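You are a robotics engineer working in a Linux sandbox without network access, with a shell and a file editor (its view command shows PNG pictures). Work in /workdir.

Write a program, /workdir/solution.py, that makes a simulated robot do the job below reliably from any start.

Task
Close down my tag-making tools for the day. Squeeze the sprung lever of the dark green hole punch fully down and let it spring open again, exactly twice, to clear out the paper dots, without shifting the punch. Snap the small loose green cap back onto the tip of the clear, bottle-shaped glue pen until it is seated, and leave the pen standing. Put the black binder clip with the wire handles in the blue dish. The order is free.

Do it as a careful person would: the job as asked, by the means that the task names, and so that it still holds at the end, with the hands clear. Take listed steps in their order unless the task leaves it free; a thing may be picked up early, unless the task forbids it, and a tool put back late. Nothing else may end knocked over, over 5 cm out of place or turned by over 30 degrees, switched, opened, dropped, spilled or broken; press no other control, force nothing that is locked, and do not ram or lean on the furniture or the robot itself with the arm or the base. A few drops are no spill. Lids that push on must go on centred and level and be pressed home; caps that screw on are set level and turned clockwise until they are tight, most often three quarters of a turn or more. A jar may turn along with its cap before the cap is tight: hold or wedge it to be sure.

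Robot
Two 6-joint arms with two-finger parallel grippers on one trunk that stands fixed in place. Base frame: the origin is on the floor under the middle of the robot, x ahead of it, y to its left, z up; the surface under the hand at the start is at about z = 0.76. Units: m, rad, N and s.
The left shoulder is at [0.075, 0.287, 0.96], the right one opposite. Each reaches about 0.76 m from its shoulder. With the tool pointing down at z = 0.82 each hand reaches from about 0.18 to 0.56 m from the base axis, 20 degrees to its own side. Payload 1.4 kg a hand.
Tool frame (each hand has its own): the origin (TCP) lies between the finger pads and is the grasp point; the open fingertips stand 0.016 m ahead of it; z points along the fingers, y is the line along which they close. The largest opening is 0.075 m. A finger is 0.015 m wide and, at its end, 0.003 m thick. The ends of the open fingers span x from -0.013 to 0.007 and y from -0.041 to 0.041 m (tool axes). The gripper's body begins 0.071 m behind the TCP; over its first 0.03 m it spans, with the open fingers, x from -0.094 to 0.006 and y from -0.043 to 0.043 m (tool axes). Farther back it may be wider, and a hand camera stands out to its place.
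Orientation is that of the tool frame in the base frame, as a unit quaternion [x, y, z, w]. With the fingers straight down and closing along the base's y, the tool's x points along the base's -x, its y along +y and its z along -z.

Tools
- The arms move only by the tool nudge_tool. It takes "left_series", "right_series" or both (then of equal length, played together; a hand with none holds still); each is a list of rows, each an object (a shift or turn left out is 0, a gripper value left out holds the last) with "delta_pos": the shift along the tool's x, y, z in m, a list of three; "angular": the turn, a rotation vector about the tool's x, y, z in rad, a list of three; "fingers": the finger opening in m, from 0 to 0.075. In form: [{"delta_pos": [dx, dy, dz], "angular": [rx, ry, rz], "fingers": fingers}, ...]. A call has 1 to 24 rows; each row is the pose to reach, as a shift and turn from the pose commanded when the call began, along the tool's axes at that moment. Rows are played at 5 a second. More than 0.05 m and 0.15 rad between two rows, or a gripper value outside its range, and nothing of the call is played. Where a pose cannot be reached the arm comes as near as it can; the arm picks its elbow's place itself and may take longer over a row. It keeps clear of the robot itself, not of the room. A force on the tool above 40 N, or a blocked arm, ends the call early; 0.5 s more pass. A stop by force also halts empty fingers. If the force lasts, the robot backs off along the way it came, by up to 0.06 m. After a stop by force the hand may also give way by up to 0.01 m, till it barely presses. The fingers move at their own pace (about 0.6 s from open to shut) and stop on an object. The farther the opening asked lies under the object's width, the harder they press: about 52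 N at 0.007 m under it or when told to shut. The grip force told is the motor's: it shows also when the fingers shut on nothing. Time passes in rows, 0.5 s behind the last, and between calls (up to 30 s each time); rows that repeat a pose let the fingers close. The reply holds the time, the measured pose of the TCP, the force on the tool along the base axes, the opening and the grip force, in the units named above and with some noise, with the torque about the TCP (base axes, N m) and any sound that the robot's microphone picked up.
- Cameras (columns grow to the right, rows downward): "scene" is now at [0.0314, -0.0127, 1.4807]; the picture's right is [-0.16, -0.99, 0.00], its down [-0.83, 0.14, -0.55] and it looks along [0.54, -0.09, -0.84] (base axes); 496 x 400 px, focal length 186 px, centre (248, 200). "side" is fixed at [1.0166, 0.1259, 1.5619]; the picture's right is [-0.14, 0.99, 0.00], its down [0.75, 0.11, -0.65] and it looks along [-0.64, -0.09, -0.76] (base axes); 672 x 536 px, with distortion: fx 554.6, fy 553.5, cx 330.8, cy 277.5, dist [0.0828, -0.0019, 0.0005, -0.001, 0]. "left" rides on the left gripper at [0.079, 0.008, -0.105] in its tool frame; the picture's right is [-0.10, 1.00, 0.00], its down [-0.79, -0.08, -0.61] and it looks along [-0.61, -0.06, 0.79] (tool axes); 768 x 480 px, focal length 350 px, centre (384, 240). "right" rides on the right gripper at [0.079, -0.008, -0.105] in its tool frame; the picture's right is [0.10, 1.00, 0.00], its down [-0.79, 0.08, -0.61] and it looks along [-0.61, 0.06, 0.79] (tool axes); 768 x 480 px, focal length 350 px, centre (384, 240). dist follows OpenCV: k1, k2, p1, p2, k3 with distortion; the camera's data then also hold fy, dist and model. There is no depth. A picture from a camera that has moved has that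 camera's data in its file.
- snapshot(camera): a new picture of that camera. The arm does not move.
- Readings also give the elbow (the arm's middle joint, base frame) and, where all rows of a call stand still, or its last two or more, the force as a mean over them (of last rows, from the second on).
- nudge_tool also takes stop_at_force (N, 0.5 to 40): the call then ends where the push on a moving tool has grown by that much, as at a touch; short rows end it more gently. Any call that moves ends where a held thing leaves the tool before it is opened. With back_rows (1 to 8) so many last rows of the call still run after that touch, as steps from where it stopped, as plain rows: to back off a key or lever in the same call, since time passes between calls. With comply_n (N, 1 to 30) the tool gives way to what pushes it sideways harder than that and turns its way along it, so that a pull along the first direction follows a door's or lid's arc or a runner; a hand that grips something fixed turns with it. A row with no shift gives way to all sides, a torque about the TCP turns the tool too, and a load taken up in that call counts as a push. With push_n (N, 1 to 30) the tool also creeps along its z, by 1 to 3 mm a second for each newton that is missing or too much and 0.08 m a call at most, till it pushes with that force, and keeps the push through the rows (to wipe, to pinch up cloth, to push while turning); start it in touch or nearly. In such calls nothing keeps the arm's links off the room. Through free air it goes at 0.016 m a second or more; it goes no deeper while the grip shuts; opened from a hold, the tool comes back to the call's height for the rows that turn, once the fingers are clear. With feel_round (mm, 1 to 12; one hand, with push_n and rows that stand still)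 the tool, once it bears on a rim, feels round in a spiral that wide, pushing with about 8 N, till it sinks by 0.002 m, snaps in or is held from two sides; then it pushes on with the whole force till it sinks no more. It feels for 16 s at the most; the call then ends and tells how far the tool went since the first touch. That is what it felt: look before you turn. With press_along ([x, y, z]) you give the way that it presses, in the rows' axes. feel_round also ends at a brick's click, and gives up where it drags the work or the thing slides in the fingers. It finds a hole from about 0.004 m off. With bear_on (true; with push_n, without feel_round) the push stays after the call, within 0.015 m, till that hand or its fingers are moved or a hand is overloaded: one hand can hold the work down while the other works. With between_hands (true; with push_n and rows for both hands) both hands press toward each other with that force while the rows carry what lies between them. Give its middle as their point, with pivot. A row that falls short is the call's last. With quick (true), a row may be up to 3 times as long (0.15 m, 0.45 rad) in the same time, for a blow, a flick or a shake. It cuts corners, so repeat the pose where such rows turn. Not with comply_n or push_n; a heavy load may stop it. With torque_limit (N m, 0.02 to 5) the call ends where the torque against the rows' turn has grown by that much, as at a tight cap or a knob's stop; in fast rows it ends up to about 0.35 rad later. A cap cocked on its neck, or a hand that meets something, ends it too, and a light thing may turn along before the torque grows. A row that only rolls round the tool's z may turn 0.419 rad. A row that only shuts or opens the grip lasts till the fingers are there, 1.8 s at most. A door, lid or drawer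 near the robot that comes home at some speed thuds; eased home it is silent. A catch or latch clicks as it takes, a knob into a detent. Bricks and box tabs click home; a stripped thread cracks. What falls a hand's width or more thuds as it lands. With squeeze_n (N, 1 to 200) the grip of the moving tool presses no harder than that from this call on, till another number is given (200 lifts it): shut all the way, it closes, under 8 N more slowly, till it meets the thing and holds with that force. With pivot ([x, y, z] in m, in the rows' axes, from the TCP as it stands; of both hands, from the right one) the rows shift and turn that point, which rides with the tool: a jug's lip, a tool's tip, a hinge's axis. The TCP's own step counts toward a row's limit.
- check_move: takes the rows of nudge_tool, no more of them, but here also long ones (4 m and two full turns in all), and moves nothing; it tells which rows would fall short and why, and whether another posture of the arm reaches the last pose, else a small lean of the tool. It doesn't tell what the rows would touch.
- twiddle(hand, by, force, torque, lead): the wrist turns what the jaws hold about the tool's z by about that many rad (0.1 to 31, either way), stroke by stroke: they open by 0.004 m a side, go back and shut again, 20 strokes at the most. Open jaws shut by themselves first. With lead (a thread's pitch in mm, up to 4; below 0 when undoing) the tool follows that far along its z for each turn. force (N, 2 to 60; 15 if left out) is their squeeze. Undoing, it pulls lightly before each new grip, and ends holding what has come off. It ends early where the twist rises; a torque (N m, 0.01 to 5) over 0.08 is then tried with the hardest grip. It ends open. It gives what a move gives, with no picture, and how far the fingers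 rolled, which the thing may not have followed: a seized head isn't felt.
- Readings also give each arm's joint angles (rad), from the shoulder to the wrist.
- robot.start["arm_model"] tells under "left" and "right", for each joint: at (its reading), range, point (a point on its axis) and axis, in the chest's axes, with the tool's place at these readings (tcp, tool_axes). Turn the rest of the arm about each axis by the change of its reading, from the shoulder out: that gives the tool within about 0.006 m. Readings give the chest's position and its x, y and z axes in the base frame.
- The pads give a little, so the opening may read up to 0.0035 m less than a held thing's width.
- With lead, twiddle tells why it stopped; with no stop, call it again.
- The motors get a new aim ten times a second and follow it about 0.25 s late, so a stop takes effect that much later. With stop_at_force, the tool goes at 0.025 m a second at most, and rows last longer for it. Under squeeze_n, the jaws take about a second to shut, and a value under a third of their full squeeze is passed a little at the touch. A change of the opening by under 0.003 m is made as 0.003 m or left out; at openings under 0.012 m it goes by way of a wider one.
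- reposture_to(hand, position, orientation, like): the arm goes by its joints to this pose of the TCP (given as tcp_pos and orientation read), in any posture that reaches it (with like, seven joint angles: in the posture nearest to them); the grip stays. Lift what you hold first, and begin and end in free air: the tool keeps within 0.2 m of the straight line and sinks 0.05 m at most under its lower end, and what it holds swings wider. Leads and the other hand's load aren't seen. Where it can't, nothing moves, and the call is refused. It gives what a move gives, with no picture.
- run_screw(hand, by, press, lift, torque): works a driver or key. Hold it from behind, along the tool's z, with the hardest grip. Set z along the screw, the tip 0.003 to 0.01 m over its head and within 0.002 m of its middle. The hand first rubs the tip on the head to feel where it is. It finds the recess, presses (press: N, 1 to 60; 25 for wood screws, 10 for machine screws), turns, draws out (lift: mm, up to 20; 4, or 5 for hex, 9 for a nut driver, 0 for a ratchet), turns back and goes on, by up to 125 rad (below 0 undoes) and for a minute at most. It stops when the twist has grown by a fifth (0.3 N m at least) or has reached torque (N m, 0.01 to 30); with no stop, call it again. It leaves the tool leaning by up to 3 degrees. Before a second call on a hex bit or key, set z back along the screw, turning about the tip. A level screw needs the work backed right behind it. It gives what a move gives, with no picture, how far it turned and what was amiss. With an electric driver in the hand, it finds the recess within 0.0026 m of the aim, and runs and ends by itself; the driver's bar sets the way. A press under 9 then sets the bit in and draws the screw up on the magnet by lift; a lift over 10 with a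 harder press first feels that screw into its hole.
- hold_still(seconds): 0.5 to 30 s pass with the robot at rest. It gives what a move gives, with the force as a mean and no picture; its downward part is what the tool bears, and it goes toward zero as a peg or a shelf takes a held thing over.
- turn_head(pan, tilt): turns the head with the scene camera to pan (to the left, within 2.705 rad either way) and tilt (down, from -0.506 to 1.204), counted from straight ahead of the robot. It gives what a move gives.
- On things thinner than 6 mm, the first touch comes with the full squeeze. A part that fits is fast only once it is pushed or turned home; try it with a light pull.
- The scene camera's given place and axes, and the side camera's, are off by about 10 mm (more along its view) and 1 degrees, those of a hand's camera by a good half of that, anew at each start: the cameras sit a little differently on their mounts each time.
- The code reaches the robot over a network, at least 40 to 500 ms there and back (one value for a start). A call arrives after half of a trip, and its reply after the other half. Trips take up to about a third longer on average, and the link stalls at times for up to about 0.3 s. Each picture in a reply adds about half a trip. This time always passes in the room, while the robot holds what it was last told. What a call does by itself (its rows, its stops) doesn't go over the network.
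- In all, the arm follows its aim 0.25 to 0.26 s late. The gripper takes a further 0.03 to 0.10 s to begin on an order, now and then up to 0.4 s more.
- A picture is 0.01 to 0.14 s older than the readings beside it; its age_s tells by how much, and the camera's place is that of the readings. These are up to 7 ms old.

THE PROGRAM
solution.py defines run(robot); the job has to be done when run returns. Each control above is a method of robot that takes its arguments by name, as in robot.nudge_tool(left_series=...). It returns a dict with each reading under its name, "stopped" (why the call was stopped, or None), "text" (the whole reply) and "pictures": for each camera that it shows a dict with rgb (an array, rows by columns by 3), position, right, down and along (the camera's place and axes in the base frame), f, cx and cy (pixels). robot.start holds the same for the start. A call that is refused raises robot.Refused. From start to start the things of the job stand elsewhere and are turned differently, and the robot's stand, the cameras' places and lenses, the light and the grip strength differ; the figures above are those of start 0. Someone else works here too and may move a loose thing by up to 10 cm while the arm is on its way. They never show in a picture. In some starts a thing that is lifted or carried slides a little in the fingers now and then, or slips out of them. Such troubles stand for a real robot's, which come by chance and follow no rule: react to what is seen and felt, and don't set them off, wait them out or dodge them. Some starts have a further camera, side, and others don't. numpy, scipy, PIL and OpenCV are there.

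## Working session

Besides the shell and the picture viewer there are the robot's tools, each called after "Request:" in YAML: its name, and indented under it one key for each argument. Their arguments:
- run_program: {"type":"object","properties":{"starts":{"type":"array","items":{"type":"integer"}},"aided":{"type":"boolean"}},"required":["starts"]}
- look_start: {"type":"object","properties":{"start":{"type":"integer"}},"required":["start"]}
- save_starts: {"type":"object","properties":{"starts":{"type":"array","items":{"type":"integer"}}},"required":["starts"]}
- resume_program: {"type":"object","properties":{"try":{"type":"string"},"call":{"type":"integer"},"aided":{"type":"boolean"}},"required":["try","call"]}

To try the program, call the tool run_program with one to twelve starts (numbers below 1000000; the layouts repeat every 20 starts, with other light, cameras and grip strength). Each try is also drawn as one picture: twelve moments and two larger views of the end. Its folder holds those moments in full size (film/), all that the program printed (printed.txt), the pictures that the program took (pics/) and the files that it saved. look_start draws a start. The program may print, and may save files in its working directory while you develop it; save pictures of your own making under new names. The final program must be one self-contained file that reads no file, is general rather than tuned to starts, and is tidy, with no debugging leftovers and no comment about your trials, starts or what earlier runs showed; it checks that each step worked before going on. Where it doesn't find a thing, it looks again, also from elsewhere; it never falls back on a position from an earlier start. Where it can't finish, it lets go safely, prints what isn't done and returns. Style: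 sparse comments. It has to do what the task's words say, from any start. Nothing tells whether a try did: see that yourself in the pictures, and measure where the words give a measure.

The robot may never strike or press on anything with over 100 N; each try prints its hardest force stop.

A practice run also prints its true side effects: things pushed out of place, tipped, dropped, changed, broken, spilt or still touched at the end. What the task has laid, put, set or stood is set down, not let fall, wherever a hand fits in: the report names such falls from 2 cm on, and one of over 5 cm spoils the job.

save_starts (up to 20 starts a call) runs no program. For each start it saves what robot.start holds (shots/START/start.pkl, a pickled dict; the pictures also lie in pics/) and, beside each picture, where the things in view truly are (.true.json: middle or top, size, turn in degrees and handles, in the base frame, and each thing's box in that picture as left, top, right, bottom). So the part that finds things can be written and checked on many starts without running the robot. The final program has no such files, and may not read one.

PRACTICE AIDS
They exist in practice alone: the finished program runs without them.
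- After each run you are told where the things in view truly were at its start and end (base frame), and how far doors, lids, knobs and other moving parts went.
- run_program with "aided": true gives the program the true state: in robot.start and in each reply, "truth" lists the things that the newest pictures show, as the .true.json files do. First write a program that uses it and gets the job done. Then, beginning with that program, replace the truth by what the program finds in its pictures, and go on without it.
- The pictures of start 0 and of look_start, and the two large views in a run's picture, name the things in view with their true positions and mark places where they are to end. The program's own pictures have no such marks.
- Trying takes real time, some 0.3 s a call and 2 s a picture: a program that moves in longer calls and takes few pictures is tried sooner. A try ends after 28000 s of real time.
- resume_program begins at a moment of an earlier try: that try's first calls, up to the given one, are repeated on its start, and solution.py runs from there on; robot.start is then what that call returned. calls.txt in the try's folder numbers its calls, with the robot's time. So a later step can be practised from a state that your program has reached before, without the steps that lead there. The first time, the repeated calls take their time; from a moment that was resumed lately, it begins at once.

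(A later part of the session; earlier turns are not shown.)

Request:
run_program:
  starts: [300,301,302,303,304,305,306,307,308,309]

```text
start 300: the program ran to its end; ended at 366 s after 210 calls; force stops 0; side effects: none; picture: runs/045_start300/film.png
truly, at the start (base frame, m): punch lever middle [0.333, -0.191, 0.81], turned to -0.0 degrees (shut 0.0, open 22.0); glue pen middle [0.382, -0.062, 0.817], turned -58.0 degrees; binder clip middle [0.433, 0.09, 0.768], turned 45.0 degrees; blue sorting dish middle [0.722, 0.173, 0.776], turned -109.0 degrees; one-hole punch middle [0.322, -0.18, 0.78], turned -135.0 degrees; cap of the glue pen middle [0.481, -0.014, 0.769], turned -135.0 degrees; stapler arm middle [0.461, -0.359, 0.774], turned to -0.0 degrees (shut 0.0, open 7.0); staple magazine middle [0.444, -0.373, 0.774], turned to -0.0 degrees (shut 0.0, open 4.0); rose-gold stapler middle [0.437, -0.382, 0.774], turned -32.0 degrees; cream hang card with a checked header middle [0.582, -0.235, 0.762], turned -130.0 degrees; brown kraft card middle [0.475, -0.388, 0.76], turned -101.0 degrees; plain white card middle [0.608, -0.244, 0.76], turned -142.0 degrees; aged tan card middle [0.547, -0.356, 0.761], turned -180.0 degrees; blue side tab of the game carton middle [0.662, -0.139, 0.772], turned to -0.0 degrees (shut -5.0, open 150.0); strip of tape backing middle [0.555, -0.381, 0.762], its own corners [[0.557, -0.366, 0.763], [0.546, -0.392, 0.762], [0.552, -0.396, 0.762], [0.564, -0.368, 0.763]], 100% lying open; windmill postage stamp middle [0.658, -0.266, 0.762], turned -131.0 degrees
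truly, at the end (base frame, m): punch lever middle [0.333, -0.191, 0.81], turned to -0.0 degrees (shut 0.0, open 22.0); glue pen middle [0.382, -0.063, 0.817], turned -58.0 degrees; binder clip middle [0.696, 0.176, 0.777], turned 78.0 degrees; blue sorting dish middle [0.715, 0.175, 0.776], turned -104.0 degrees; strip of white gauze middle [0.223, -0.477, 0.761], its own corners [[0.257, -0.412, 0.761], [0.16, -0.521, 0.76], [0.187, -0.544, 0.76], [0.283, -0.434, 0.762]], 96% lying open; art brush middle [0.35, -0.612, 0.765], turned -45.0 degrees; rose-gold stapler middle [0.437, -0.382, 0.774], turned -32.0 degrees; staple magazine middle [0.444, -0.373, 0.774], turned to -0.0 degrees (shut 0.0, open 4.0); pale yellow card middle [0.456, -0.495, 0.76], turned -141.0 degrees; stapler arm middle [0.461, -0.359, 0.774], turned to -0.0 degrees (shut 0.0, open 7.0); brown kraft card middle [0.475, -0.388, 0.76], turned -101.0 degrees; cut-out tea card middle [0.488, -0.555, 0.764], turned -149.0 degrees; open white scrap box middle [0.513, -0.565, 0.782], turned -139.0 degrees; narrow dust flap of the white box middle [0.553, -0.515, 0.81], turned to -0.0 degrees (shut 155.0, open 0.0); piece of inked corrugated board middle [0.55, -0.486, 0.762], turned -135.0 degrees; strip of peeled liner middle [0.546, -0.496, 0.764], turned -152.0 degrees
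truly, parts that move: punch lever turns from 0 (shut) to 22 (open) degrees: -0 at the start, -0 to 22 on the way, -0 at the end; stapler arm turns from 0 (shut) to 7 (open) degrees: -0 at the start, -0 to -0 on the way, -0 at the end; staple magazine turns from 0 (shut) to 4 (open) degrees: -0 at the start, -0 to -0 on the way, -0 at the end; blue side tab of the game carton turns from -5 (shut) to 150 (open) degrees: -0 at the start, -0 to -0 on the way, -0 at the end; narrow dust flap of the white box turns from 155 (shut) to 0 (open) degrees: -0 at the start, -0 to -0 on the way, -0 at the end; barcode flap of the game carton turns from -5 (shut) to 150 (open) degrees: -0 at the start, -0 to -0 on the way, -0 at the end

start 301: the program ran to its end; ended at 292 s after 179 calls; force stops 0; side effects: none; picture: runs/045_start301/film.png
truly, at the start (base frame, m): punch lever middle [0.333, -0.12, 0.81], turned to -0.0 degrees (shut 0.0, open 22.0); glue pen middle [0.479, -0.064, 0.817], turned 123.0 degrees; binder clip middle [0.483, 0.199, 0.768], turned 127.0 degrees; blue sorting dish middle [0.547, 0.121, 0.776], turned -53.0 degrees; one-hole punch middle [0.322, -0.11, 0.78], turned -135.0 degrees; cap of the glue pen middle [0.481, 0.057, 0.769], turned -135.0 degrees; staple magazine middle [0.444, -0.302, 0.774], turned to -0.0 degrees (shut 0.0, open 4.0); stapler arm middle [0.461, -0.288, 0.774], turned to -0.0 degrees (shut 0.0, open 7.0); rose-gold stapler middle [0.437, -0.311, 0.774], turned -32.0 degrees; brown kraft card middle [0.475, -0.318, 0.76], turned -101.0 degrees; cream hang card with a checked header middle [0.582, -0.164, 0.762], turned -130.0 degrees; aged tan card middle [0.547, -0.285, 0.761], turned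 -180.0 degrees; plain white card middle [0.608, -0.173, 0.76], turned -142.0 degrees; strip of tape backing middle [0.555, -0.31, 0.762], its own corners [[0.557, -0.296, 0.763], [0.546, -0.321, 0.762], [0.552, -0.326, 0.762], [0.564, -0.298, 0.763]], 100% lying open; blue side tab of the game carton middle [0.661, -0.069, 0.772], turned to -0.0 degrees (shut -5.0, open 150.0)
truly, at the end (base frame, m): punch lever middle [0.333, -0.12, 0.81], turned to -0.0 degrees (shut 0.0, open 22.0); glue pen middle [0.479, -0.064, 0.817], turned 123.0 degrees; binder clip middle [0.54, 0.125, 0.774], turned 72.0 degrees; blue sorting dish middle [0.547, 0.121, 0.776], turned -53.0 degrees; art brush middle [0.35, -0.541, 0.765], turned -45.0 degrees; pale yellow card middle [0.456, -0.424, 0.76], turned -141.0 degrees; rose-gold stapler middle [0.437, -0.311, 0.774], turned -32.0 degrees; cut-out tea card middle [0.488, -0.484, 0.764], turned -149.0 degrees; open white scrap box middle [0.512, -0.495, 0.782], turned -139.0 degrees; staple magazine middle [0.444, -0.302, 0.774], turned to -0.0 degrees (shut 0.0, open 4.0); narrow dust flap of the white box middle [0.553, -0.445, 0.81], turned to -0.0 degrees (shut 155.0, open 0.0); stapler arm middle [0.461, -0.288, 0.774], turned to -0.0 degrees (shut 0.0, open 7.0); cut-out ticket card middle [0.525, -0.524, 0.764], turned -123.0 degrees; brown kraft card middle [0.475, -0.318, 0.76], turned -101.0 degrees; cap of the craft glue middle [0.609, -0.468, 0.884], turned 177.0 degrees; strip of peeled liner middle [0.545, -0.426, 0.764], turned -152.0 degrees
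truly, parts that move: punch lever turns from 0 (shut) to 22 (open) degrees: -0 at the start, -0 to 22 on the way, -0 at the end; staple magazine turns from 0 (shut) to 4 (open) degrees: -0 at the start, -0 to -0 on the way, -0 at the end; stapler arm turns from 0 (shut) to 7 (open) degrees: -0 at the start, -0 to -0 on the way, -0 at the end; blue side tab of the game carton turns from -5 (shut) to 150 (open) degrees: -0 at the start, -0 to -0 on the way, -0 at the end; narrow dust flap of the white box turns from 155 (shut) to 0 (open) degrees: -0 at the start, -0 to -0 on the way, -0 at the end; barcode flap of the game carton turns from -5 (shut) to 150 (open) degrees: -0 at the start, -0 to -0 on the way, -0 at the end

start 302: the program ran to its end; ended at 324 s after 171 calls; force stops 0; side effects: none; picture: runs/045_start302/film.png
truly, at the start (base frame, m): punch lever middle [0.297, -0.156, 0.81], turned to -0.0 degrees (shut 0.0, open 22.0); glue pen middle [0.387, 0.057, 0.817], turned -159.0 degrees; binder clip middle [0.5, 0.138, 0.768], turned 18.0 degrees; blue sorting dish middle [0.615, 0.086, 0.776], turned 20.0 degrees; one-hole punch middle [0.286, -0.145, 0.78], turned -135.0 degrees; cap of the glue pen middle [0.445, 0.021, 0.769], turned -135.0 degrees; stapler arm middle [0.426, -0.324, 0.774], turned to -0.0 degrees (shut 0.0, open 7.0); staple magazine middle [0.408, -0.337, 0.774], turned to -0.0 degrees (shut 0.0, open 4.0); rose-gold stapler middle [0.402, -0.347, 0.774], turned -32.0 degrees; cream hang card with a checked header middle [0.547, -0.199, 0.762], turned -130.0 degrees; brown kraft card middle [0.439, -0.353, 0.76], turned -101.0 degrees; aged tan card middle [0.512, -0.32, 0.761], turned -180.0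 degrees; plain white card middle [0.573, -0.209, 0.76], turned -142.0 degrees; strip of tape backing middle [0.52, -0.346, 0.762], its own corners [[0.522, -0.331, 0.763], [0.51, -0.357, 0.762], [0.517, -0.361, 0.762], [0.528, -0.333, 0.763]], 100% lying open; blue side tab of the game carton middle [0.626, -0.104, 0.772], turned to -0.0 degrees (shut -5.0, open 150.0); strip of white gauze middle [0.187, -0.442, 0.761], its own corners [[0.221, -0.377, 0.761], [0.124, -0.485, 0.76], [0.152, -0.509, 0.76], [0.248, -0.398, 0.762]], 96% lying open
truly, at the end (base frame, m): punch lever middle [0.298, -0.155, 0.81], turned to -0.0 degrees (shut 0.0, open 22.0); glue pen middle [0.385, 0.055, 0.817], turned -159.0 degrees; binder clip middle [0.609, 0.09, 0.772], turned 69.0 degrees; blue sorting dish middle [0.615, 0.086, 0.776], turned 20.0 degrees; strip of white gauze middle [0.187, -0.442, 0.761], its own corners [[0.221, -0.377, 0.761], [0.124, -0.485, 0.76], [0.152, -0.509, 0.76], [0.248, -0.398, 0.762]], 96% lying open; art brush middle [0.315, -0.576, 0.765], turned -45.0 degrees; pale yellow card middle [0.421, -0.46, 0.76], turned -141.0 degrees; rose-gold stapler middle [0.402, -0.347, 0.774], turned -32.0 degrees; staple magazine middle [0.408, -0.337, 0.774], turned to -0.0 degrees (shut 0.0, open 4.0); cut-out tea card middle [0.452, -0.519, 0.764], turned -149.0 degrees; stapler arm middle [0.426, -0.324, 0.774], turned to -0.0 degrees (shut 0.0, open 7.0); open white scrap box middle [0.477, -0.53, 0.782], turned -139.0 degrees; brown kraft card middle [0.439, -0.353, 0.76], turned -101.0 degrees; narrow dust flap of the white box middle [0.518, -0.48, 0.81], turned to -0.0 degrees (shut 155.0, open 0.0); cut-out ticket card middle [0.49, -0.56, 0.764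], turned -123.0 degrees; cap of the craft glue middle [0.574, -0.503, 0.884], turned 177.0 degrees
truly, parts that move: punch lever turns from 0 (shut) to 22 (open) degrees: -0 at the start, -0 to 22 on the way, -0 at the end; stapler arm turns from 0 (shut) to 7 (open) degrees: -0 at the start, -0 to -0 on the way, -0 at the end; staple magazine turns from 0 (shut) to 4 (open) degrees: -0 at the start, -0 to -0 on the way, -0 at the end; blue side tab of the game carton turns from -5 (shut) to 150 (open) degrees: -0 at the start, -0 to -0 on the way, -0 at the end; narrow dust flap of the white box turns from 155 (shut) to 0 (open) degrees: -0 at the start, -0 to -0 on the way, -0 at the end; barcode flap of the game carton turns from -5 (shut) to 150 (open) degrees: -0 at the start, -0 to -0 on the way, -0 at the end

start 303: the program ran to its end; ended at 355 s after 201 calls; force stops 0; side effects: none; picture: runs/045_start303/film.png
truly, at the start (base frame, m): punch lever middle [0.262, -0.191, 0.81], turned to -0.0 degrees (shut 0.0, open 22.0); glue pen middle [0.438, -0.062, 0.817], turned -107.0 degrees; binder clip middle [0.351, 0.071, 0.768], turned -72.0 degrees; blue sorting dish middle [0.535, 0.25, 0.776], turned -57.0 degrees; one-hole punch middle [0.251, -0.18, 0.78], turned -135.0 degrees; cap of the glue pen middle [0.41, -0.014, 0.769], turned -135.0 degrees; stapler arm middle [0.39, -0.359, 0.774], turned to -0.0 degrees (shut 0.0, open 7.0); staple magazine middle [0.373, -0.373, 0.774], turned to -0.0 degrees (shut 0.0, open 4.0); rose-gold stapler middle [0.366, -0.382, 0.774], turned -32.0 degrees; cream hang card with a checked header middle [0.511, -0.235, 0.762], turned -130.0 degrees; brown kraft card middle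 [0.404, -0.388, 0.76], turned -101.0 degrees; plain white card middle [0.538, -0.244, 0.76], turned -142.0 degrees; aged tan card middle [0.477, -0.356, 0.761], turned -180.0 degrees; blue side tab of the game carton middle [0.591, -0.14, 0.772], turned to -0.0 degrees (shut -5.0, open 150.0); strip of tape backing middle [0.485, -0.381, 0.762], its own corners [[0.486, -0.366, 0.763], [0.475, -0.392, 0.762], [0.482, -0.396, 0.762], [0.493, -0.368, 0.763]], 100% lying open; windmill postage stamp middle [0.587, -0.266, 0.762], turned -131.0 degrees
truly, at the end (base frame, m): punch lever middle [0.262, -0.191, 0.81], turned to -0.0 degrees (shut 0.0, open 22.0); glue pen middle [0.44, -0.063, 0.817], turned -107.0 degrees; binder clip middle [0.539, 0.25, 0.772], turned -97.0 degrees; blue sorting dish middle [0.535, 0.25, 0.776], turned -57.0 degrees; strip of white gauze middle [0.152, -0.477, 0.761], its own corners [[0.186, -0.412, 0.761], [0.089, -0.521, 0.76], [0.116, -0.544, 0.76], [0.213, -0.434, 0.762]], 96% lying open; rose-gold stapler middle [0.366, -0.382, 0.774], turned -32.0 degrees; art brush middle [0.279, -0.612, 0.765], turned -45.0 degrees; pale yellow card middle [0.385, -0.495, 0.76], turned -141.0 degrees; staple magazine middle [0.373, -0.373, 0.774], turned to -0.0 degrees (shut 0.0, open 4.0); stapler arm middle [0.39, -0.359, 0.774], turned to -0.0 degrees (shut 0.0, open 7.0); cut-out tea card middle [0.417, -0.555, 0.764], turned -149.0 degrees; brown kraft card middle [0.404, -0.388, 0.76], turned -101.0 degrees; narrow dust flap of the white box middle [0.482, -0.515, 0.81], turned to -0.0 degrees (shut 155.0, open 0.0); open white scrap box middle [0.442, -0.565, 0.782], turned -139.0 degrees; piece of inked corrugated board middle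 [0.479, -0.486, 0.762], turned -135.0 degrees; strip of peeled liner middle [0.475, -0.497, 0.764], turned -152.0 degrees
truly, parts that move: punch lever turns from 0 (shut) to 22 (open) degrees: -0 at the start, -0 to 22 on the way, -0 at the end; stapler arm turns from 0 (shut) to 7 (open) degrees: -0 at the start, -0 to -0 on the way, -0 at the end; staple magazine turns from 0 (shut) to 4 (open) degrees: -0 at the start, -0 to -0 on the way, -0 at the end; blue side tab of the game carton turns from -5 (shut) to 150 (open) degrees: -0 at the start, -0 to -0 on the way, -0 at the end; narrow dust flap of the white box turns from 155 (shut) to 0 (open) degrees: -0 at the start, -0 to -0 on the way, -0 at the end; barcode flap of the game carton turns from -5 (shut) to 150 (open) degrees: -0 at the start, -0 to -0 on the way, -0 at the end

start 304: the program ran to its end; ended at 313 s after 170 calls; force stops 0; side effects: none; picture: runs/045_start304/film.png
truly, at the start (base frame, m): punch lever middle [0.333, -0.12, 0.81], turned to -0.0 degrees (shut 0.0, open 22.0); glue pen middle [0.413, -0.072, 0.817], turned -169.0 degrees; binder clip middle [0.589, 0.025, 0.768], turned -161.0 degrees; blue sorting dish middle [0.642, 0.354, 0.776], turned 28.0 degrees; one-hole punch middle [0.322, -0.11, 0.78], turned -135.0 degrees; cap of the glue pen middle [0.481, 0.057, 0.769], turned -135.0 degrees; staple magazine middle [0.444, -0.302, 0.774], turned to -0.0 degrees (shut 0.0, open 4.0); stapler arm middle [0.461, -0.288, 0.774], turned to -0.0 degrees (shut 0.0, open 7.0); rose-gold stapler middle [0.437, -0.311, 0.774], turned -32.0 degrees; brown kraft card middle [0.475, -0.318, 0.76], turned -101.0 degrees; cream hang card with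 a checked header middle [0.582, -0.164, 0.762], turned -130.0 degrees; aged tan card middle [0.547, -0.285, 0.761], turned -180.0 degrees; plain white card middle [0.608, -0.173, 0.76], turned -142.0 degrees; strip of tape backing middle [0.555, -0.31, 0.762], its own corners [[0.557, -0.296, 0.763], [0.546, -0.321, 0.762], [0.552, -0.326, 0.762], [0.564, -0.298, 0.763]], 100% lying open
truly, at the end (base frame, m): punch lever middle [0.334, -0.119, 0.81], turned to -0.0 degrees (shut 0.0, open 22.0); glue pen middle [0.413, -0.073, 0.817], turned -168.0 degrees; binder clip middle [0.647, 0.354, 0.772], turned -85.0 degrees; blue sorting dish middle [0.642, 0.354, 0.776], turned 28.0 degrees; art brush middle [0.35, -0.541, 0.765], turned -45.0 degrees; pale yellow card middle [0.456, -0.424, 0.76], turned -141.0 degrees; rose-gold stapler middle [0.437, -0.311, 0.774], turned -32.0 degrees; cut-out tea card middle [0.488, -0.484, 0.764], turned -149.0 degrees; staple magazine middle [0.444, -0.302, 0.774], turned to -0.0 degrees (shut 0.0, open 4.0); open white scrap box middle [0.512, -0.495, 0.782], turned -139.0 degrees; narrow dust flap of the white box middle [0.553, -0.445, 0.81], turned to -0.0 degrees (shut 155.0, open 0.0); stapler arm middle [0.461, -0.288, 0.774], turned to -0.0 degrees (shut 0.0, open 7.0); brown kraft card middle [0.475, -0.318, 0.76], turned -101.0 degrees; cut-out ticket card middle [0.525, -0.524, 0.764], turned -123.0 degrees; strip of peeled liner middle [0.545, -0.426, 0.764], turned -152.0 degrees; piece of inked corrugated board middle [0.55, -0.416, 0.762], turned -135.0 degrees
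truly, parts that move: punch lever turns from 0 (shut) to 22 (open) degrees: -0 at the start, -0 to 22 on the way, -0 at the end; staple magazine turns from 0 (shut) to 4 (open) degrees: -0 at the start, -0 to -0 on the way, -0 at the end; stapler arm turns from 0 (shut) to 7 (open) degrees: -0 at the start, -0 to -0 on the way, -0 at the end; narrow dust flap of the white box turns from 155 (shut) to 0 (open) degrees: -0 at the start, -0 to -0 on the way, -0 at the end; blue side tab of the game carton turns from -5 (shut) to 150 (open) degrees: -0 at the start, -0 to -0 on the way, -0 at the end; barcode flap of the game carton turns from -5 (shut) to 150 (open) degrees: -0 at the start, -0 to -0 on the way, -0 at the end

start 305: the program ran to its end; ended at 288 s after 180 calls; force stops 0; side effects: none; picture: runs/045_start305/film.png
truly, at the start (base frame, m): punch lever middle [0.297, -0.156, 0.81], turned to -0.0 degrees (shut 0.0, open 22.0); glue pen middle [0.313, -0.044, 0.817], turned -103.0 degrees; binder clip middle [0.467, 0.087, 0.768], turned 22.0 degrees; blue sorting dish middle [0.641, 0.234, 0.776], turned 15.0 degrees; one-hole punch middle [0.286, -0.145, 0.78], turned -135.0 degrees; cap of the glue pen middle [0.445, 0.021, 0.769], turned -135.0 degrees; stapler arm middle [0.426, -0.324, 0.774], turned to -0.0 degrees (shut 0.0, open 7.0); staple magazine middle [0.408, -0.337, 0.774], turned to -0.0 degrees (shut 0.0, open 4.0); rose-gold stapler middle [0.402, -0.347, 0.774], turned -32.0 degrees; cream hang card with a checked header middle [0.547, -0.199, 0.762], turned -130.0 degrees; brown kraft card middle [0.439, -0.353, 0.76], turned -101.0 degrees; plain white card middle [0.573, -0.209, 0.76], turned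 -142.0 degrees; aged tan card middle [0.512, -0.32, 0.761], turned -180.0 degrees; strip of tape backing middle [0.52, -0.346, 0.762], its own corners [[0.522, -0.331, 0.763], [0.51, -0.357, 0.762], [0.517, -0.361, 0.762], [0.528, -0.333, 0.763]], 100% lying open; blue side tab of the game carton middle [0.626, -0.104, 0.772], turned to -0.0 degrees (shut -5.0, open 150.0); windmill postage stamp middle [0.622, -0.23, 0.762], turned -131.0 degrees
truly, at the end (base frame, m): punch lever middle [0.298, -0.155, 0.81], turned to -0.0 degrees (shut 0.0, open 22.0); glue pen middle [0.312, -0.044, 0.817], turned -104.0 degrees; binder clip middle [0.634, 0.235, 0.772], turned 83.0 degrees; blue sorting dish middle [0.641, 0.234, 0.776], turned 15.0 degrees; strip of white gauze middle [0.187, -0.442, 0.761], its own corners [[0.221, -0.377, 0.761], [0.124, -0.485, 0.76], [0.152, -0.509, 0.76], [0.248, -0.398, 0.762]], 96% lying open; art brush middle [0.315, -0.576, 0.765], turned -45.0 degrees; pale yellow card middle [0.421, -0.46, 0.76], turned -141.0 degrees; rose-gold stapler middle [0.402, -0.347, 0.774], turned -32.0 degrees; staple magazine middle [0.408, -0.337, 0.774], turned to -0.0 degrees (shut 0.0, open 4.0); cut-out tea card middle [0.452, -0.519, 0.764], turned -149.0 degrees; stapler arm middle [0.426, -0.324, 0.774], turned to -0.0 degrees (shut 0.0, open 7.0); open white scrap box middle [0.477, -0.53, 0.782], turned -139.0 degrees; brown kraft card middle [0.439, -0.353, 0.76], turned -101.0 degrees; narrow dust flap of the white box middle [0.518, -0.48, 0.81], turned to -0.0 degrees (shut 155.0, open 0.0); cut-out ticket card middle [0.49, -0.56, 0.764], turned -123.0 degrees; strip of peeled liner middle [0.51, -0.461, 0.764], turned -152.0 degrees
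truly, parts that move: punch lever turns from 0 (shut) to 22 (open) degrees: -0 at the start, -0 to 22 on the way, -0 at the end; stapler arm turns from 0 (shut) to 7 (open) degrees: -0 at the start, -0 to -0 on the way, -0 at the end; staple magazine turns from 0 (shut) to 4 (open) degrees: -0 at the start, -0 to -0 on the way, -0 at the end; blue side tab of the game carton turns from -5 (shut) to 150 (open) degrees: -0 at the start, -0 to -0 on the way, -0 at the end; narrow dust flap of the white box turns from 155 (shut) to 0 (open) degrees: -0 at the start, -0 to -0 on the way, -0 at the end; barcode flap of the game carton turns from -5 (shut) to 150 (open) degrees: -0 at the start, -0 to -0 on the way, -0 at the end

start 306: the program ran to its end; ended at 298 s after 175 calls; force stops 0; side effects: none; picture: runs/045_start306/film.png
truly, at the start (base frame, m): punch lever middle [0.262, -0.191, 0.81], turned to -0.0 degrees (shut 0.0, open 22.0); glue pen middle [0.342, 0.013, 0.817], turned 3.0 degrees; binder clip middle [0.357, 0.117, 0.768], turned 119.0 degrees; blue sorting dish middle [0.651, 0.216, 0.776], turned 72.0 degrees; one-hole punch middle [0.251, -0.18, 0.78], turned -135.0 degrees; cap of the glue pen middle [0.41, -0.014, 0.769], turned -135.0 degrees; cream hang card with a checked header middle [0.511, -0.235, 0.762], turned -130.0 degrees; stapler arm middle [0.39, -0.359, 0.774], turned to -0.0 degrees (shut 0.0, open 7.0); staple magazine middle [0.373, -0.373, 0.774], turned to -0.0 degrees (shut 0.0, open 4.0); rose-gold stapler middle [0.366, -0.382, 0.774], turned -32.0 degrees; plain white card middle [0.538, -0.244, 0.76], turned -142.0 degrees; blue side tab of the game carton middle [0.591, -0.14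, 0.772], turned to -0.0 degrees (shut -5.0, open 150.0); brown kraft card middle [0.404, -0.388, 0.76], turned -101.0 degrees; aged tan card middle [0.477, -0.356, 0.761], turned -180.0 degrees; barcode flap of the game carton middle [0.63, -0.061, 0.772], turned to -0.0 degrees (shut -5.0, open 150.0); windmill postage stamp middle [0.587, -0.266, 0.762], turned -131.0 degrees
truly, at the end (base frame, m): punch lever middle [0.263, -0.191, 0.81], turned to -0.0 degrees (shut 0.0, open 22.0); glue pen middle [0.341, 0.012, 0.817], turned 3.0 degrees; binder clip middle [0.643, 0.217, 0.774], turned 82.0 degrees; blue sorting dish middle [0.651, 0.216, 0.776], turned 72.0 degrees; strip of white gauze middle [0.152, -0.477, 0.761], its own corners [[0.186, -0.412, 0.761], [0.089, -0.521, 0.76], [0.116, -0.544, 0.76], [0.213, -0.434, 0.762]], 96% lying open; rose-gold stapler middle [0.366, -0.382, 0.774], turned -32.0 degrees; pale yellow card middle [0.385, -0.495, 0.76], turned -141.0 degrees; art brush middle [0.279, -0.612, 0.765], turned -45.0 degrees; staple magazine middle [0.373, -0.373, 0.774], turned to -0.0 degrees (shut 0.0, open 4.0); stapler arm middle [0.39, -0.359, 0.774], turned to -0.0 degrees (shut 0.0, open 7.0); cut-out tea card middle [0.417, -0.555, 0.764], turned -149.0 degrees; brown kraft card middle [0.404, -0.388, 0.76], turned -101.0 degrees; narrow dust flap of the white box middle [0.482, -0.515, 0.81], turned to -0.0 degrees (shut 155.0, open 0.0); open white scrap box middle [0.442, -0.565, 0.782], turned -139.0 degrees; piece of inked corrugated board middle [0.479, -0.486, 0.762], turned -135.0 degrees; strip of peeled liner middle [0.475, -0.496, 0.764], turned -152.0 degrees
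truly, parts that move: punch lever turns from 0 (shut) to 22 (open) degrees: -0 at the start, -0 to 22 on the way, -0 at the end; stapler arm turns from 0 (shut) to 7 (open) degrees: -0 at the start, -0 to -0 on the way, -0 at the end; staple magazine turns from 0 (shut) to 4 (open) degrees: -0 at the start, -0 to -0 on the way, -0 at the end; blue side tab of the game carton turns from -5 (shut) to 150 (open) degrees: -0 at the start, -0 to -0 on the way, -0 at the end; barcode flap of the game carton turns from -5 (shut) to 150 (open) degrees: -0 at the start, -0 to -0 on the way, -0 at the end; narrow dust flap of the white box turns from 155 (shut) to 0 (open) degrees: -0 at the start, -0 to -0 on the way, -0 at the end

start 307: the program ran to its end; ended at 304 s after 183 calls; force stops 0; side effects: none; picture: runs/045_start307/film.png
truly, at the start (base frame, m): punch lever middle [0.297, -0.156, 0.81], turned to -0.0 degrees (shut 0.0, open 22.0); glue pen middle [0.463, -0.035, 0.817], turned 15.0 degrees; binder clip middle [0.538, 0.12, 0.768], turned 128.0 degrees; blue sorting dish middle [0.66, 0.204, 0.776], turned -37.0 degrees; one-hole punch middle [0.286, -0.145, 0.78], turned -135.0 degrees; cap of the glue pen middle [0.445, 0.021, 0.769], turned -135.0 degrees; stapler arm middle [0.426, -0.324, 0.774], turned to -0.0 degrees (shut 0.0, open 7.0); staple magazine middle [0.408, -0.338, 0.774], turned to -0.0 degrees (shut 0.0, open 4.0); rose-gold stapler middle [0.402, -0.347, 0.774], turned -32.0 degrees; brown kraft card middle [0.439, -0.353, 0.76], turned -101.0 degrees; cream hang card with a checked header middle [0.547, -0.199, 0.762], turned -130.0 degrees; aged tan card middle [0.512, -0.32, 0.761], turned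 -180.0 degrees; plain white card middle [0.573, -0.209, 0.76], turned -142.0 degrees; strip of white gauze middle [0.187, -0.442, 0.761], its own corners [[0.221, -0.377, 0.761], [0.124, -0.485, 0.76], [0.152, -0.509, 0.76], [0.248, -0.398, 0.762]], 96% lying open; strip of tape backing middle [0.52, -0.346, 0.762], its own corners [[0.522, -0.331, 0.763], [0.51, -0.357, 0.762], [0.517, -0.361, 0.762], [0.528, -0.333, 0.763]], 100% lying open
truly, at the end (base frame, m): punch lever middle [0.298, -0.156, 0.81], turned to -0.0 degrees (shut 0.0, open 22.0); glue pen middle [0.464, -0.037, 0.817], turned 15.0 degrees; binder clip middle [0.653, 0.205, 0.772], turned 80.0 degrees; blue sorting dish middle [0.66, 0.204, 0.776], turned -37.0 degrees; strip of white gauze middle [0.187, -0.442, 0.761], its own corners [[0.221, -0.377, 0.761], [0.124, -0.485, 0.76], [0.152, -0.509, 0.76], [0.248, -0.398, 0.762]], 96% lying open; art brush middle [0.315, -0.576, 0.765], turned -45.0 degrees; pale yellow card middle [0.421, -0.46, 0.76], turned -141.0 degrees; rose-gold stapler middle [0.402, -0.347, 0.774], turned -32.0 degrees; staple magazine middle [0.408, -0.338, 0.774], turned to -0.0 degrees (shut 0.0, open 4.0); cut-out tea card middle [0.452, -0.519, 0.764], turned -149.0 degrees; open white scrap box middle [0.477, -0.53, 0.782], turned -139.0 degrees; stapler arm middle [0.426, -0.324, 0.774], turned to -0.0 degrees (shut 0.0, open 7.0); narrow dust flap of the white box middle [0.518, -0.48, 0.81], turned to -0.0 degrees (shut 155.0, open 0.0); brown kraft card middle [0.439, -0.353, 0.76], turned -101.0 degrees; cut-out ticket card middle [0.49, -0.56, 0.764], turned -123.0 degrees; strip of peeled liner middle [0.51, -0.461, 0.764], turned -152.0 degrees
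truly, parts that move: punch lever turns from 0 (shut) to 22 (open) degrees: -0 at the start, -0 to 22 on the way, -0 at the end; stapler arm turns from 0 (shut) to 7 (open) degrees: -0 at the start, -0 to -0 on the way, -0 at the end; staple magazine turns from 0 (shut) to 4 (open) degrees: -0 at the start, -0 to -0 on the way, -0 at the end; narrow dust flap of the white box turns from 155 (shut) to 0 (open) degrees: -0 at the start, -0 to -0 on the way, -0 at the end; barcode flap of the game carton turns from -5 (shut) to 150 (open) degrees: -0 at the start, -0 to -0 on the way, -0 at the end; blue side tab of the game carton turns from -5 (shut) to 150 (open) degrees: -0 at the start, -0 to -0 on the way, -0 at the end

start 308: the program ran to its end; ended at 268 s after 185 calls; force stops 0; side effects: none; picture: runs/045_start308/film.png
truly, at the start (base frame, m): punch lever middle [0.333, -0.191, 0.81], turned to -0.0 degrees (shut 0.0, open 22.0); glue pen middle [0.545, -0.042, 0.817], turned 165.0 degrees; binder clip middle [0.482, 0.156, 0.768], turned 96.0 degrees; blue sorting dish middle [0.629, 0.198, 0.776], turned 54.0 degrees; strip of white gauze middle [0.223, -0.477, 0.761], its own corners [[0.257, -0.412, 0.761], [0.16, -0.521, 0.76], [0.187, -0.544, 0.76], [0.283, -0.434, 0.762]], 96% lying open; rose-gold stapler middle [0.437, -0.382, 0.774], turned -32.0 degrees; art brush middle [0.35, -0.612, 0.765], turned -45.0 degrees; staple magazine middle [0.444, -0.373, 0.774], turned to -0.0 degrees (shut 0.0, open 4.0); pale yellow card middle [0.456, -0.495, 0.76], turned -141.0 degrees; stapler arm middle [0.461, -0.359, 0.774], turned to -0.0 degrees (shut 0.0, open 7.0); brown kraft card middle [0.475, -0.388, 0.76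], turned -101.0 degrees; cap of the glue pen middle [0.481, -0.014, 0.769], turned -135.0 degrees; cut-out tea card middle [0.488, -0.555, 0.764], turned -149.0 degrees; narrow dust flap of the white box middle [0.553, -0.515, 0.81], turned to -0.0 degrees (shut 155.0, open 0.0); open white scrap box middle [0.512, -0.565, 0.782], turned -139.0 degrees; cap of the craft glue middle [0.609, -0.539, 0.884], turned 177.0 degrees
truly, at the end (base frame, m): punch lever middle [0.333, -0.191, 0.81], turned to -0.0 degrees (shut 0.0, open 22.0); glue pen middle [0.546, -0.041, 0.817], turned 164.0 degrees; binder clip middle [0.622, 0.199, 0.772], turned 79.0 degrees; blue sorting dish middle [0.629, 0.198, 0.776], turned 54.0 degrees; strip of white gauze middle [0.223, -0.477, 0.761], its own corners [[0.257, -0.412, 0.761], [0.16, -0.521, 0.76], [0.187, -0.544, 0.76], [0.283, -0.434, 0.762]], 96% lying open; art brush middle [0.35, -0.612, 0.765], turned -45.0 degrees; rose-gold stapler middle [0.437, -0.382, 0.774], turned -32.0 degrees; pale yellow card middle [0.456, -0.495, 0.76], turned -141.0 degrees; staple magazine middle [0.444, -0.373, 0.774], turned to -0.0 degrees (shut 0.0, open 4.0); stapler arm middle [0.461, -0.359, 0.774], turned to -0.0 degrees (shut 0.0, open 7.0); cut-out tea card middle [0.488, -0.555, 0.764], turned -149.0 degrees; brown kraft card middle [0.475, -0.388, 0.76], turned -101.0 degrees; open white scrap box middle [0.512, -0.565, 0.782], turned -139.0 degrees; narrow dust flap of the white box middle [0.553, -0.515, 0.81], turned to -0.0 degrees (shut 155.0, open 0.0); piece of inked corrugated board middle [0.55, -0.486, 0.762], turned -135.0 degrees; cut-out ticket card middle [0.525, -0.595, 0.764], turned -123.0 degrees
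truly, parts that move: punch lever turns from 0 (shut) to 22 (open) degrees: -0 at the start, -0 to 22 on the way, -0 at the end; staple magazine turns from 0 (shut) to 4 (open) degrees: -0 at the start, -0 to -0 on the way, -0 at the end; stapler arm turns from 0 (shut) to 7 (open) degrees: -0 at the start, -0 to -0 on the way, -0 at the end; narrow dust flap of the white box turns from 155 (shut) to 0 (open) degrees: -0 at the start, -0 to -0 on the way, -0 at the end; barcode flap of the game carton turns from -5 (shut) to 150 (open) degrees: -0 at the start, -0 to -0 on the way, -0 at the end; blue side tab of the game carton turns from -5 (shut) to 150 (open) degrees: -0 at the start, -0 to -0 on the way, -0 at the end

start 309: the program ran to its end; ended at 256 s after 175 calls; force stops 0; side effects: none; picture: runs/045_start309/film.png
truly, at the start (base frame, m): punch lever middle [0.333, -0.191, 0.81], turned to -0.0 degrees (shut 0.0, open 22.0); glue pen middle [0.351, 0.012, 0.817], turned -33.0 degrees; binder clip middle [0.591, 0.062, 0.768], turned 40.0 degrees; blue sorting dish middle [0.639, 0.205, 0.776], turned 36.0 degrees; one-hole punch middle [0.322, -0.18, 0.78], turned -135.0 degrees; cap of the glue pen middle [0.481, -0.014, 0.769], turned -135.0 degrees; stapler arm middle [0.461, -0.359, 0.774], turned to -0.0 degrees (shut 0.0, open 7.0); staple magazine middle [0.444, -0.373, 0.774], turned to -0.0 degrees (shut 0.0, open 4.0); rose-gold stapler middle [0.437, -0.382, 0.774], turned -32.0 degrees; cream hang card with a checked header middle [0.582, -0.235, 0.762], turned -130.0 degrees; brown kraft card middle [0.475, -0.388, 0.76], turned -101.0 degrees; plain white card middle [0.608, -0.244, 0.76], turned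 -142.0 degrees; aged tan card middle [0.547, -0.356, 0.761], turned -180.0 degrees; blue side tab of the game carton middle [0.662, -0.139, 0.772], turned to -0.0 degrees (shut -5.0, open 150.0); strip of tape backing middle [0.555, -0.381, 0.762], its own corners [[0.557, -0.366, 0.763], [0.546, -0.392, 0.762], [0.552, -0.396, 0.762], [0.564, -0.368, 0.763]], 100% lying open; windmill postage stamp middle [0.658, -0.266, 0.762], turned -131.0 degrees
truly, at the end (base frame, m): punch lever middle [0.333, -0.191, 0.81], turned to -0.0 degrees (shut 0.0, open 22.0); glue pen middle [0.352, 0.012, 0.817], turned -33.0 degrees; binder clip middle [0.631, 0.205, 0.774], turned 78.0 degrees; blue sorting dish middle [0.639, 0.205, 0.776], turned 36.0 degrees; strip of white gauze middle [0.223, -0.477, 0.761], its own corners [[0.257, -0.412, 0.761], [0.16, -0.521, 0.76], [0.187, -0.544, 0.76], [0.283, -0.434, 0.762]], 96% lying open; art brush middle [0.35, -0.612, 0.765], turned -45.0 degrees; rose-gold stapler middle [0.437, -0.382, 0.774], turned -32.0 degrees; pale yellow card middle [0.456, -0.495, 0.76], turned -141.0 degrees; staple magazine middle [0.444, -0.373, 0.774], turned to -0.0 degrees (shut 0.0, open 4.0); stapler arm middle [0.461, -0.359, 0.774], turned to -0.0 degrees (shut 0.0, open 7.0); brown kraft card middle [0.475, -0.388, 0.76], turned -101.0 degrees; cut-out tea card middle [0.488, -0.555, 0.764], turned -149.0 degrees; open white scrap box middle [0.513, -0.565, 0.782], turned -139.0 degrees; narrow dust flap of the white box middle [0.553, -0.515, 0.81], turned to -0.0 degrees (shut 155.0, open 0.0); piece of inked corrugated board middle [0.55, -0.486, 0.762], turned -135.0 degrees; strip of peeled liner middle [0.546, -0.496, 0.764], turned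 -152.0 degrees
truly, parts that move: punch lever turns from 0 (shut) to 22 (open) degrees: -0 at the start, -0 to 22 on the way, -0 at the end; stapler arm turns from 0 (shut) to 7 (open) degrees: -0 at the start, -0 to -0 on the way, -0 at the end; staple magazine turns from 0 (shut) to 4 (open) degrees: -0 at the start, -0 to -0 on the way, -0 at the end; blue side tab of the game carton turns from -5 (shut) to 150 (open) degrees: -0 at the start, -0 to -0 on the way, -0 at the end; narrow dust flap of the white box turns from 155 (shut) to 0 (open) degrees: -0 at the start, -0 to -0 on the way, -0 at the end; barcode flap of the game carton turns from -5 (shut) to 150 (open) degrees: -0 at the start, -0 to -0 on the way, -0 at the end
```

```bash
cd /workdir && for d in runs/045_*; do echo "$d: $(cat $d/printed.txt | wc -c) $(cat $d/printed.txt)"; done; cat dev/endsheet.py; python3 dev/endsheet.py 045; tail -45 runs/045_start300/calls.txt | cut -c1-150
```

```text
runs/045_start300: 0 
runs/045_start301: 0 
runs/045_start302: 0 
runs/045_start303: 0 
runs/045_start304: 0 
runs/045_start305: 0 
runs/045_start306: 0 
runs/045_start307: 0 
runs/045_start308: 0 
runs/045_start309: 0 
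import sys, glob, json, os, numpy as np, cv2
from PIL import Image, ImageDraw
run = sys.argv[1]
dirs = sorted(glob.glob(f'runs/{run}_start*'))
rows = []
for d in dirs:
    pics = sorted(glob.glob(d + '/pics/*.png'))
    tiles = []
    for f in pics[-3:]:
        im = Image.open(f).convert('RGB')
        a = np.asarray(im).astype(float)
        tiles.append((os.path.basename(f), im))
    rows.append((d, tiles))
W, H = 320, 200
cols = 2
sheet = Image.new('RGB', (W * 3 * cols, H * ((len(rows) + cols - 1) // cols)))
for i, (d, tiles) in enumerate(rows):
    for j, (n, im) in enumerate(tiles):
        t = im.crop((384 - 160, 240 - 110, 384 + 160, 240 + 90)) if j else im.resize((W, H))
        ImageDraw.Draw(t).text((3, 3), d.split('start')[1] + ' ' + n, fill=(255, 255, 0))
        sheet.paste(t, ((i % cols) * 3 * W + j * W, (i // cols) * H))
sheet.save('v/end.png')
166 294.1 s nudge_tool
167 295.3 s nudge_tool
168 296.5 s nudge_tool
169 297.7 s nudge_tool
170 298.9 s nudge_tool
171 300.1 s nudge_tool
172 301.4 s nudge_tool
173 302.6 s nudge_tool
174 303.9 s nudge_tool
175 305.2 s nudge_tool
176 306.4 s nudge_tool
177 309.8 s nudge_tool
178 311.2 s nudge_tool
179 313.2 s nudge_tool
180 313.5 s snapshot
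181 316.3 s nudge_tool
182 317.5 s nudge_tool
183 318.8 s nudge_tool
184 320.0 s nudge_tool
185 321.2 s nudge_tool
186 322.4 s nudge_tool
187 323.7 s nudge_tool
188 325.0 s nudge_tool
189 326.2 s nudge_tool
190 327.5 s nudge_tool
191 328.8 s nudge_tool
192 330.0 s nudge_tool
193 331.2 s nudge_tool
194 332.4 s nudge_tool
195 333.6 s nudge_tool
196 334.9 s nudge_tool
197 336.1 s nudge_tool
198 337.3 s nudge_tool
199 338.6 s nudge_tool
200 342.1 s nudge_tool
201 343.5 s nudge_tool
202 345.5 s nudge_tool
203 345.8 s snapshot
204 348.6 s nudge_tool
205 351.9 s nudge_tool
206 357.0 s nudge_tool
207 357.3 s snapshot
208 361.1 s nudge_tool
209 361.4 s snapshot
210 366.1 s nudge_tool
```

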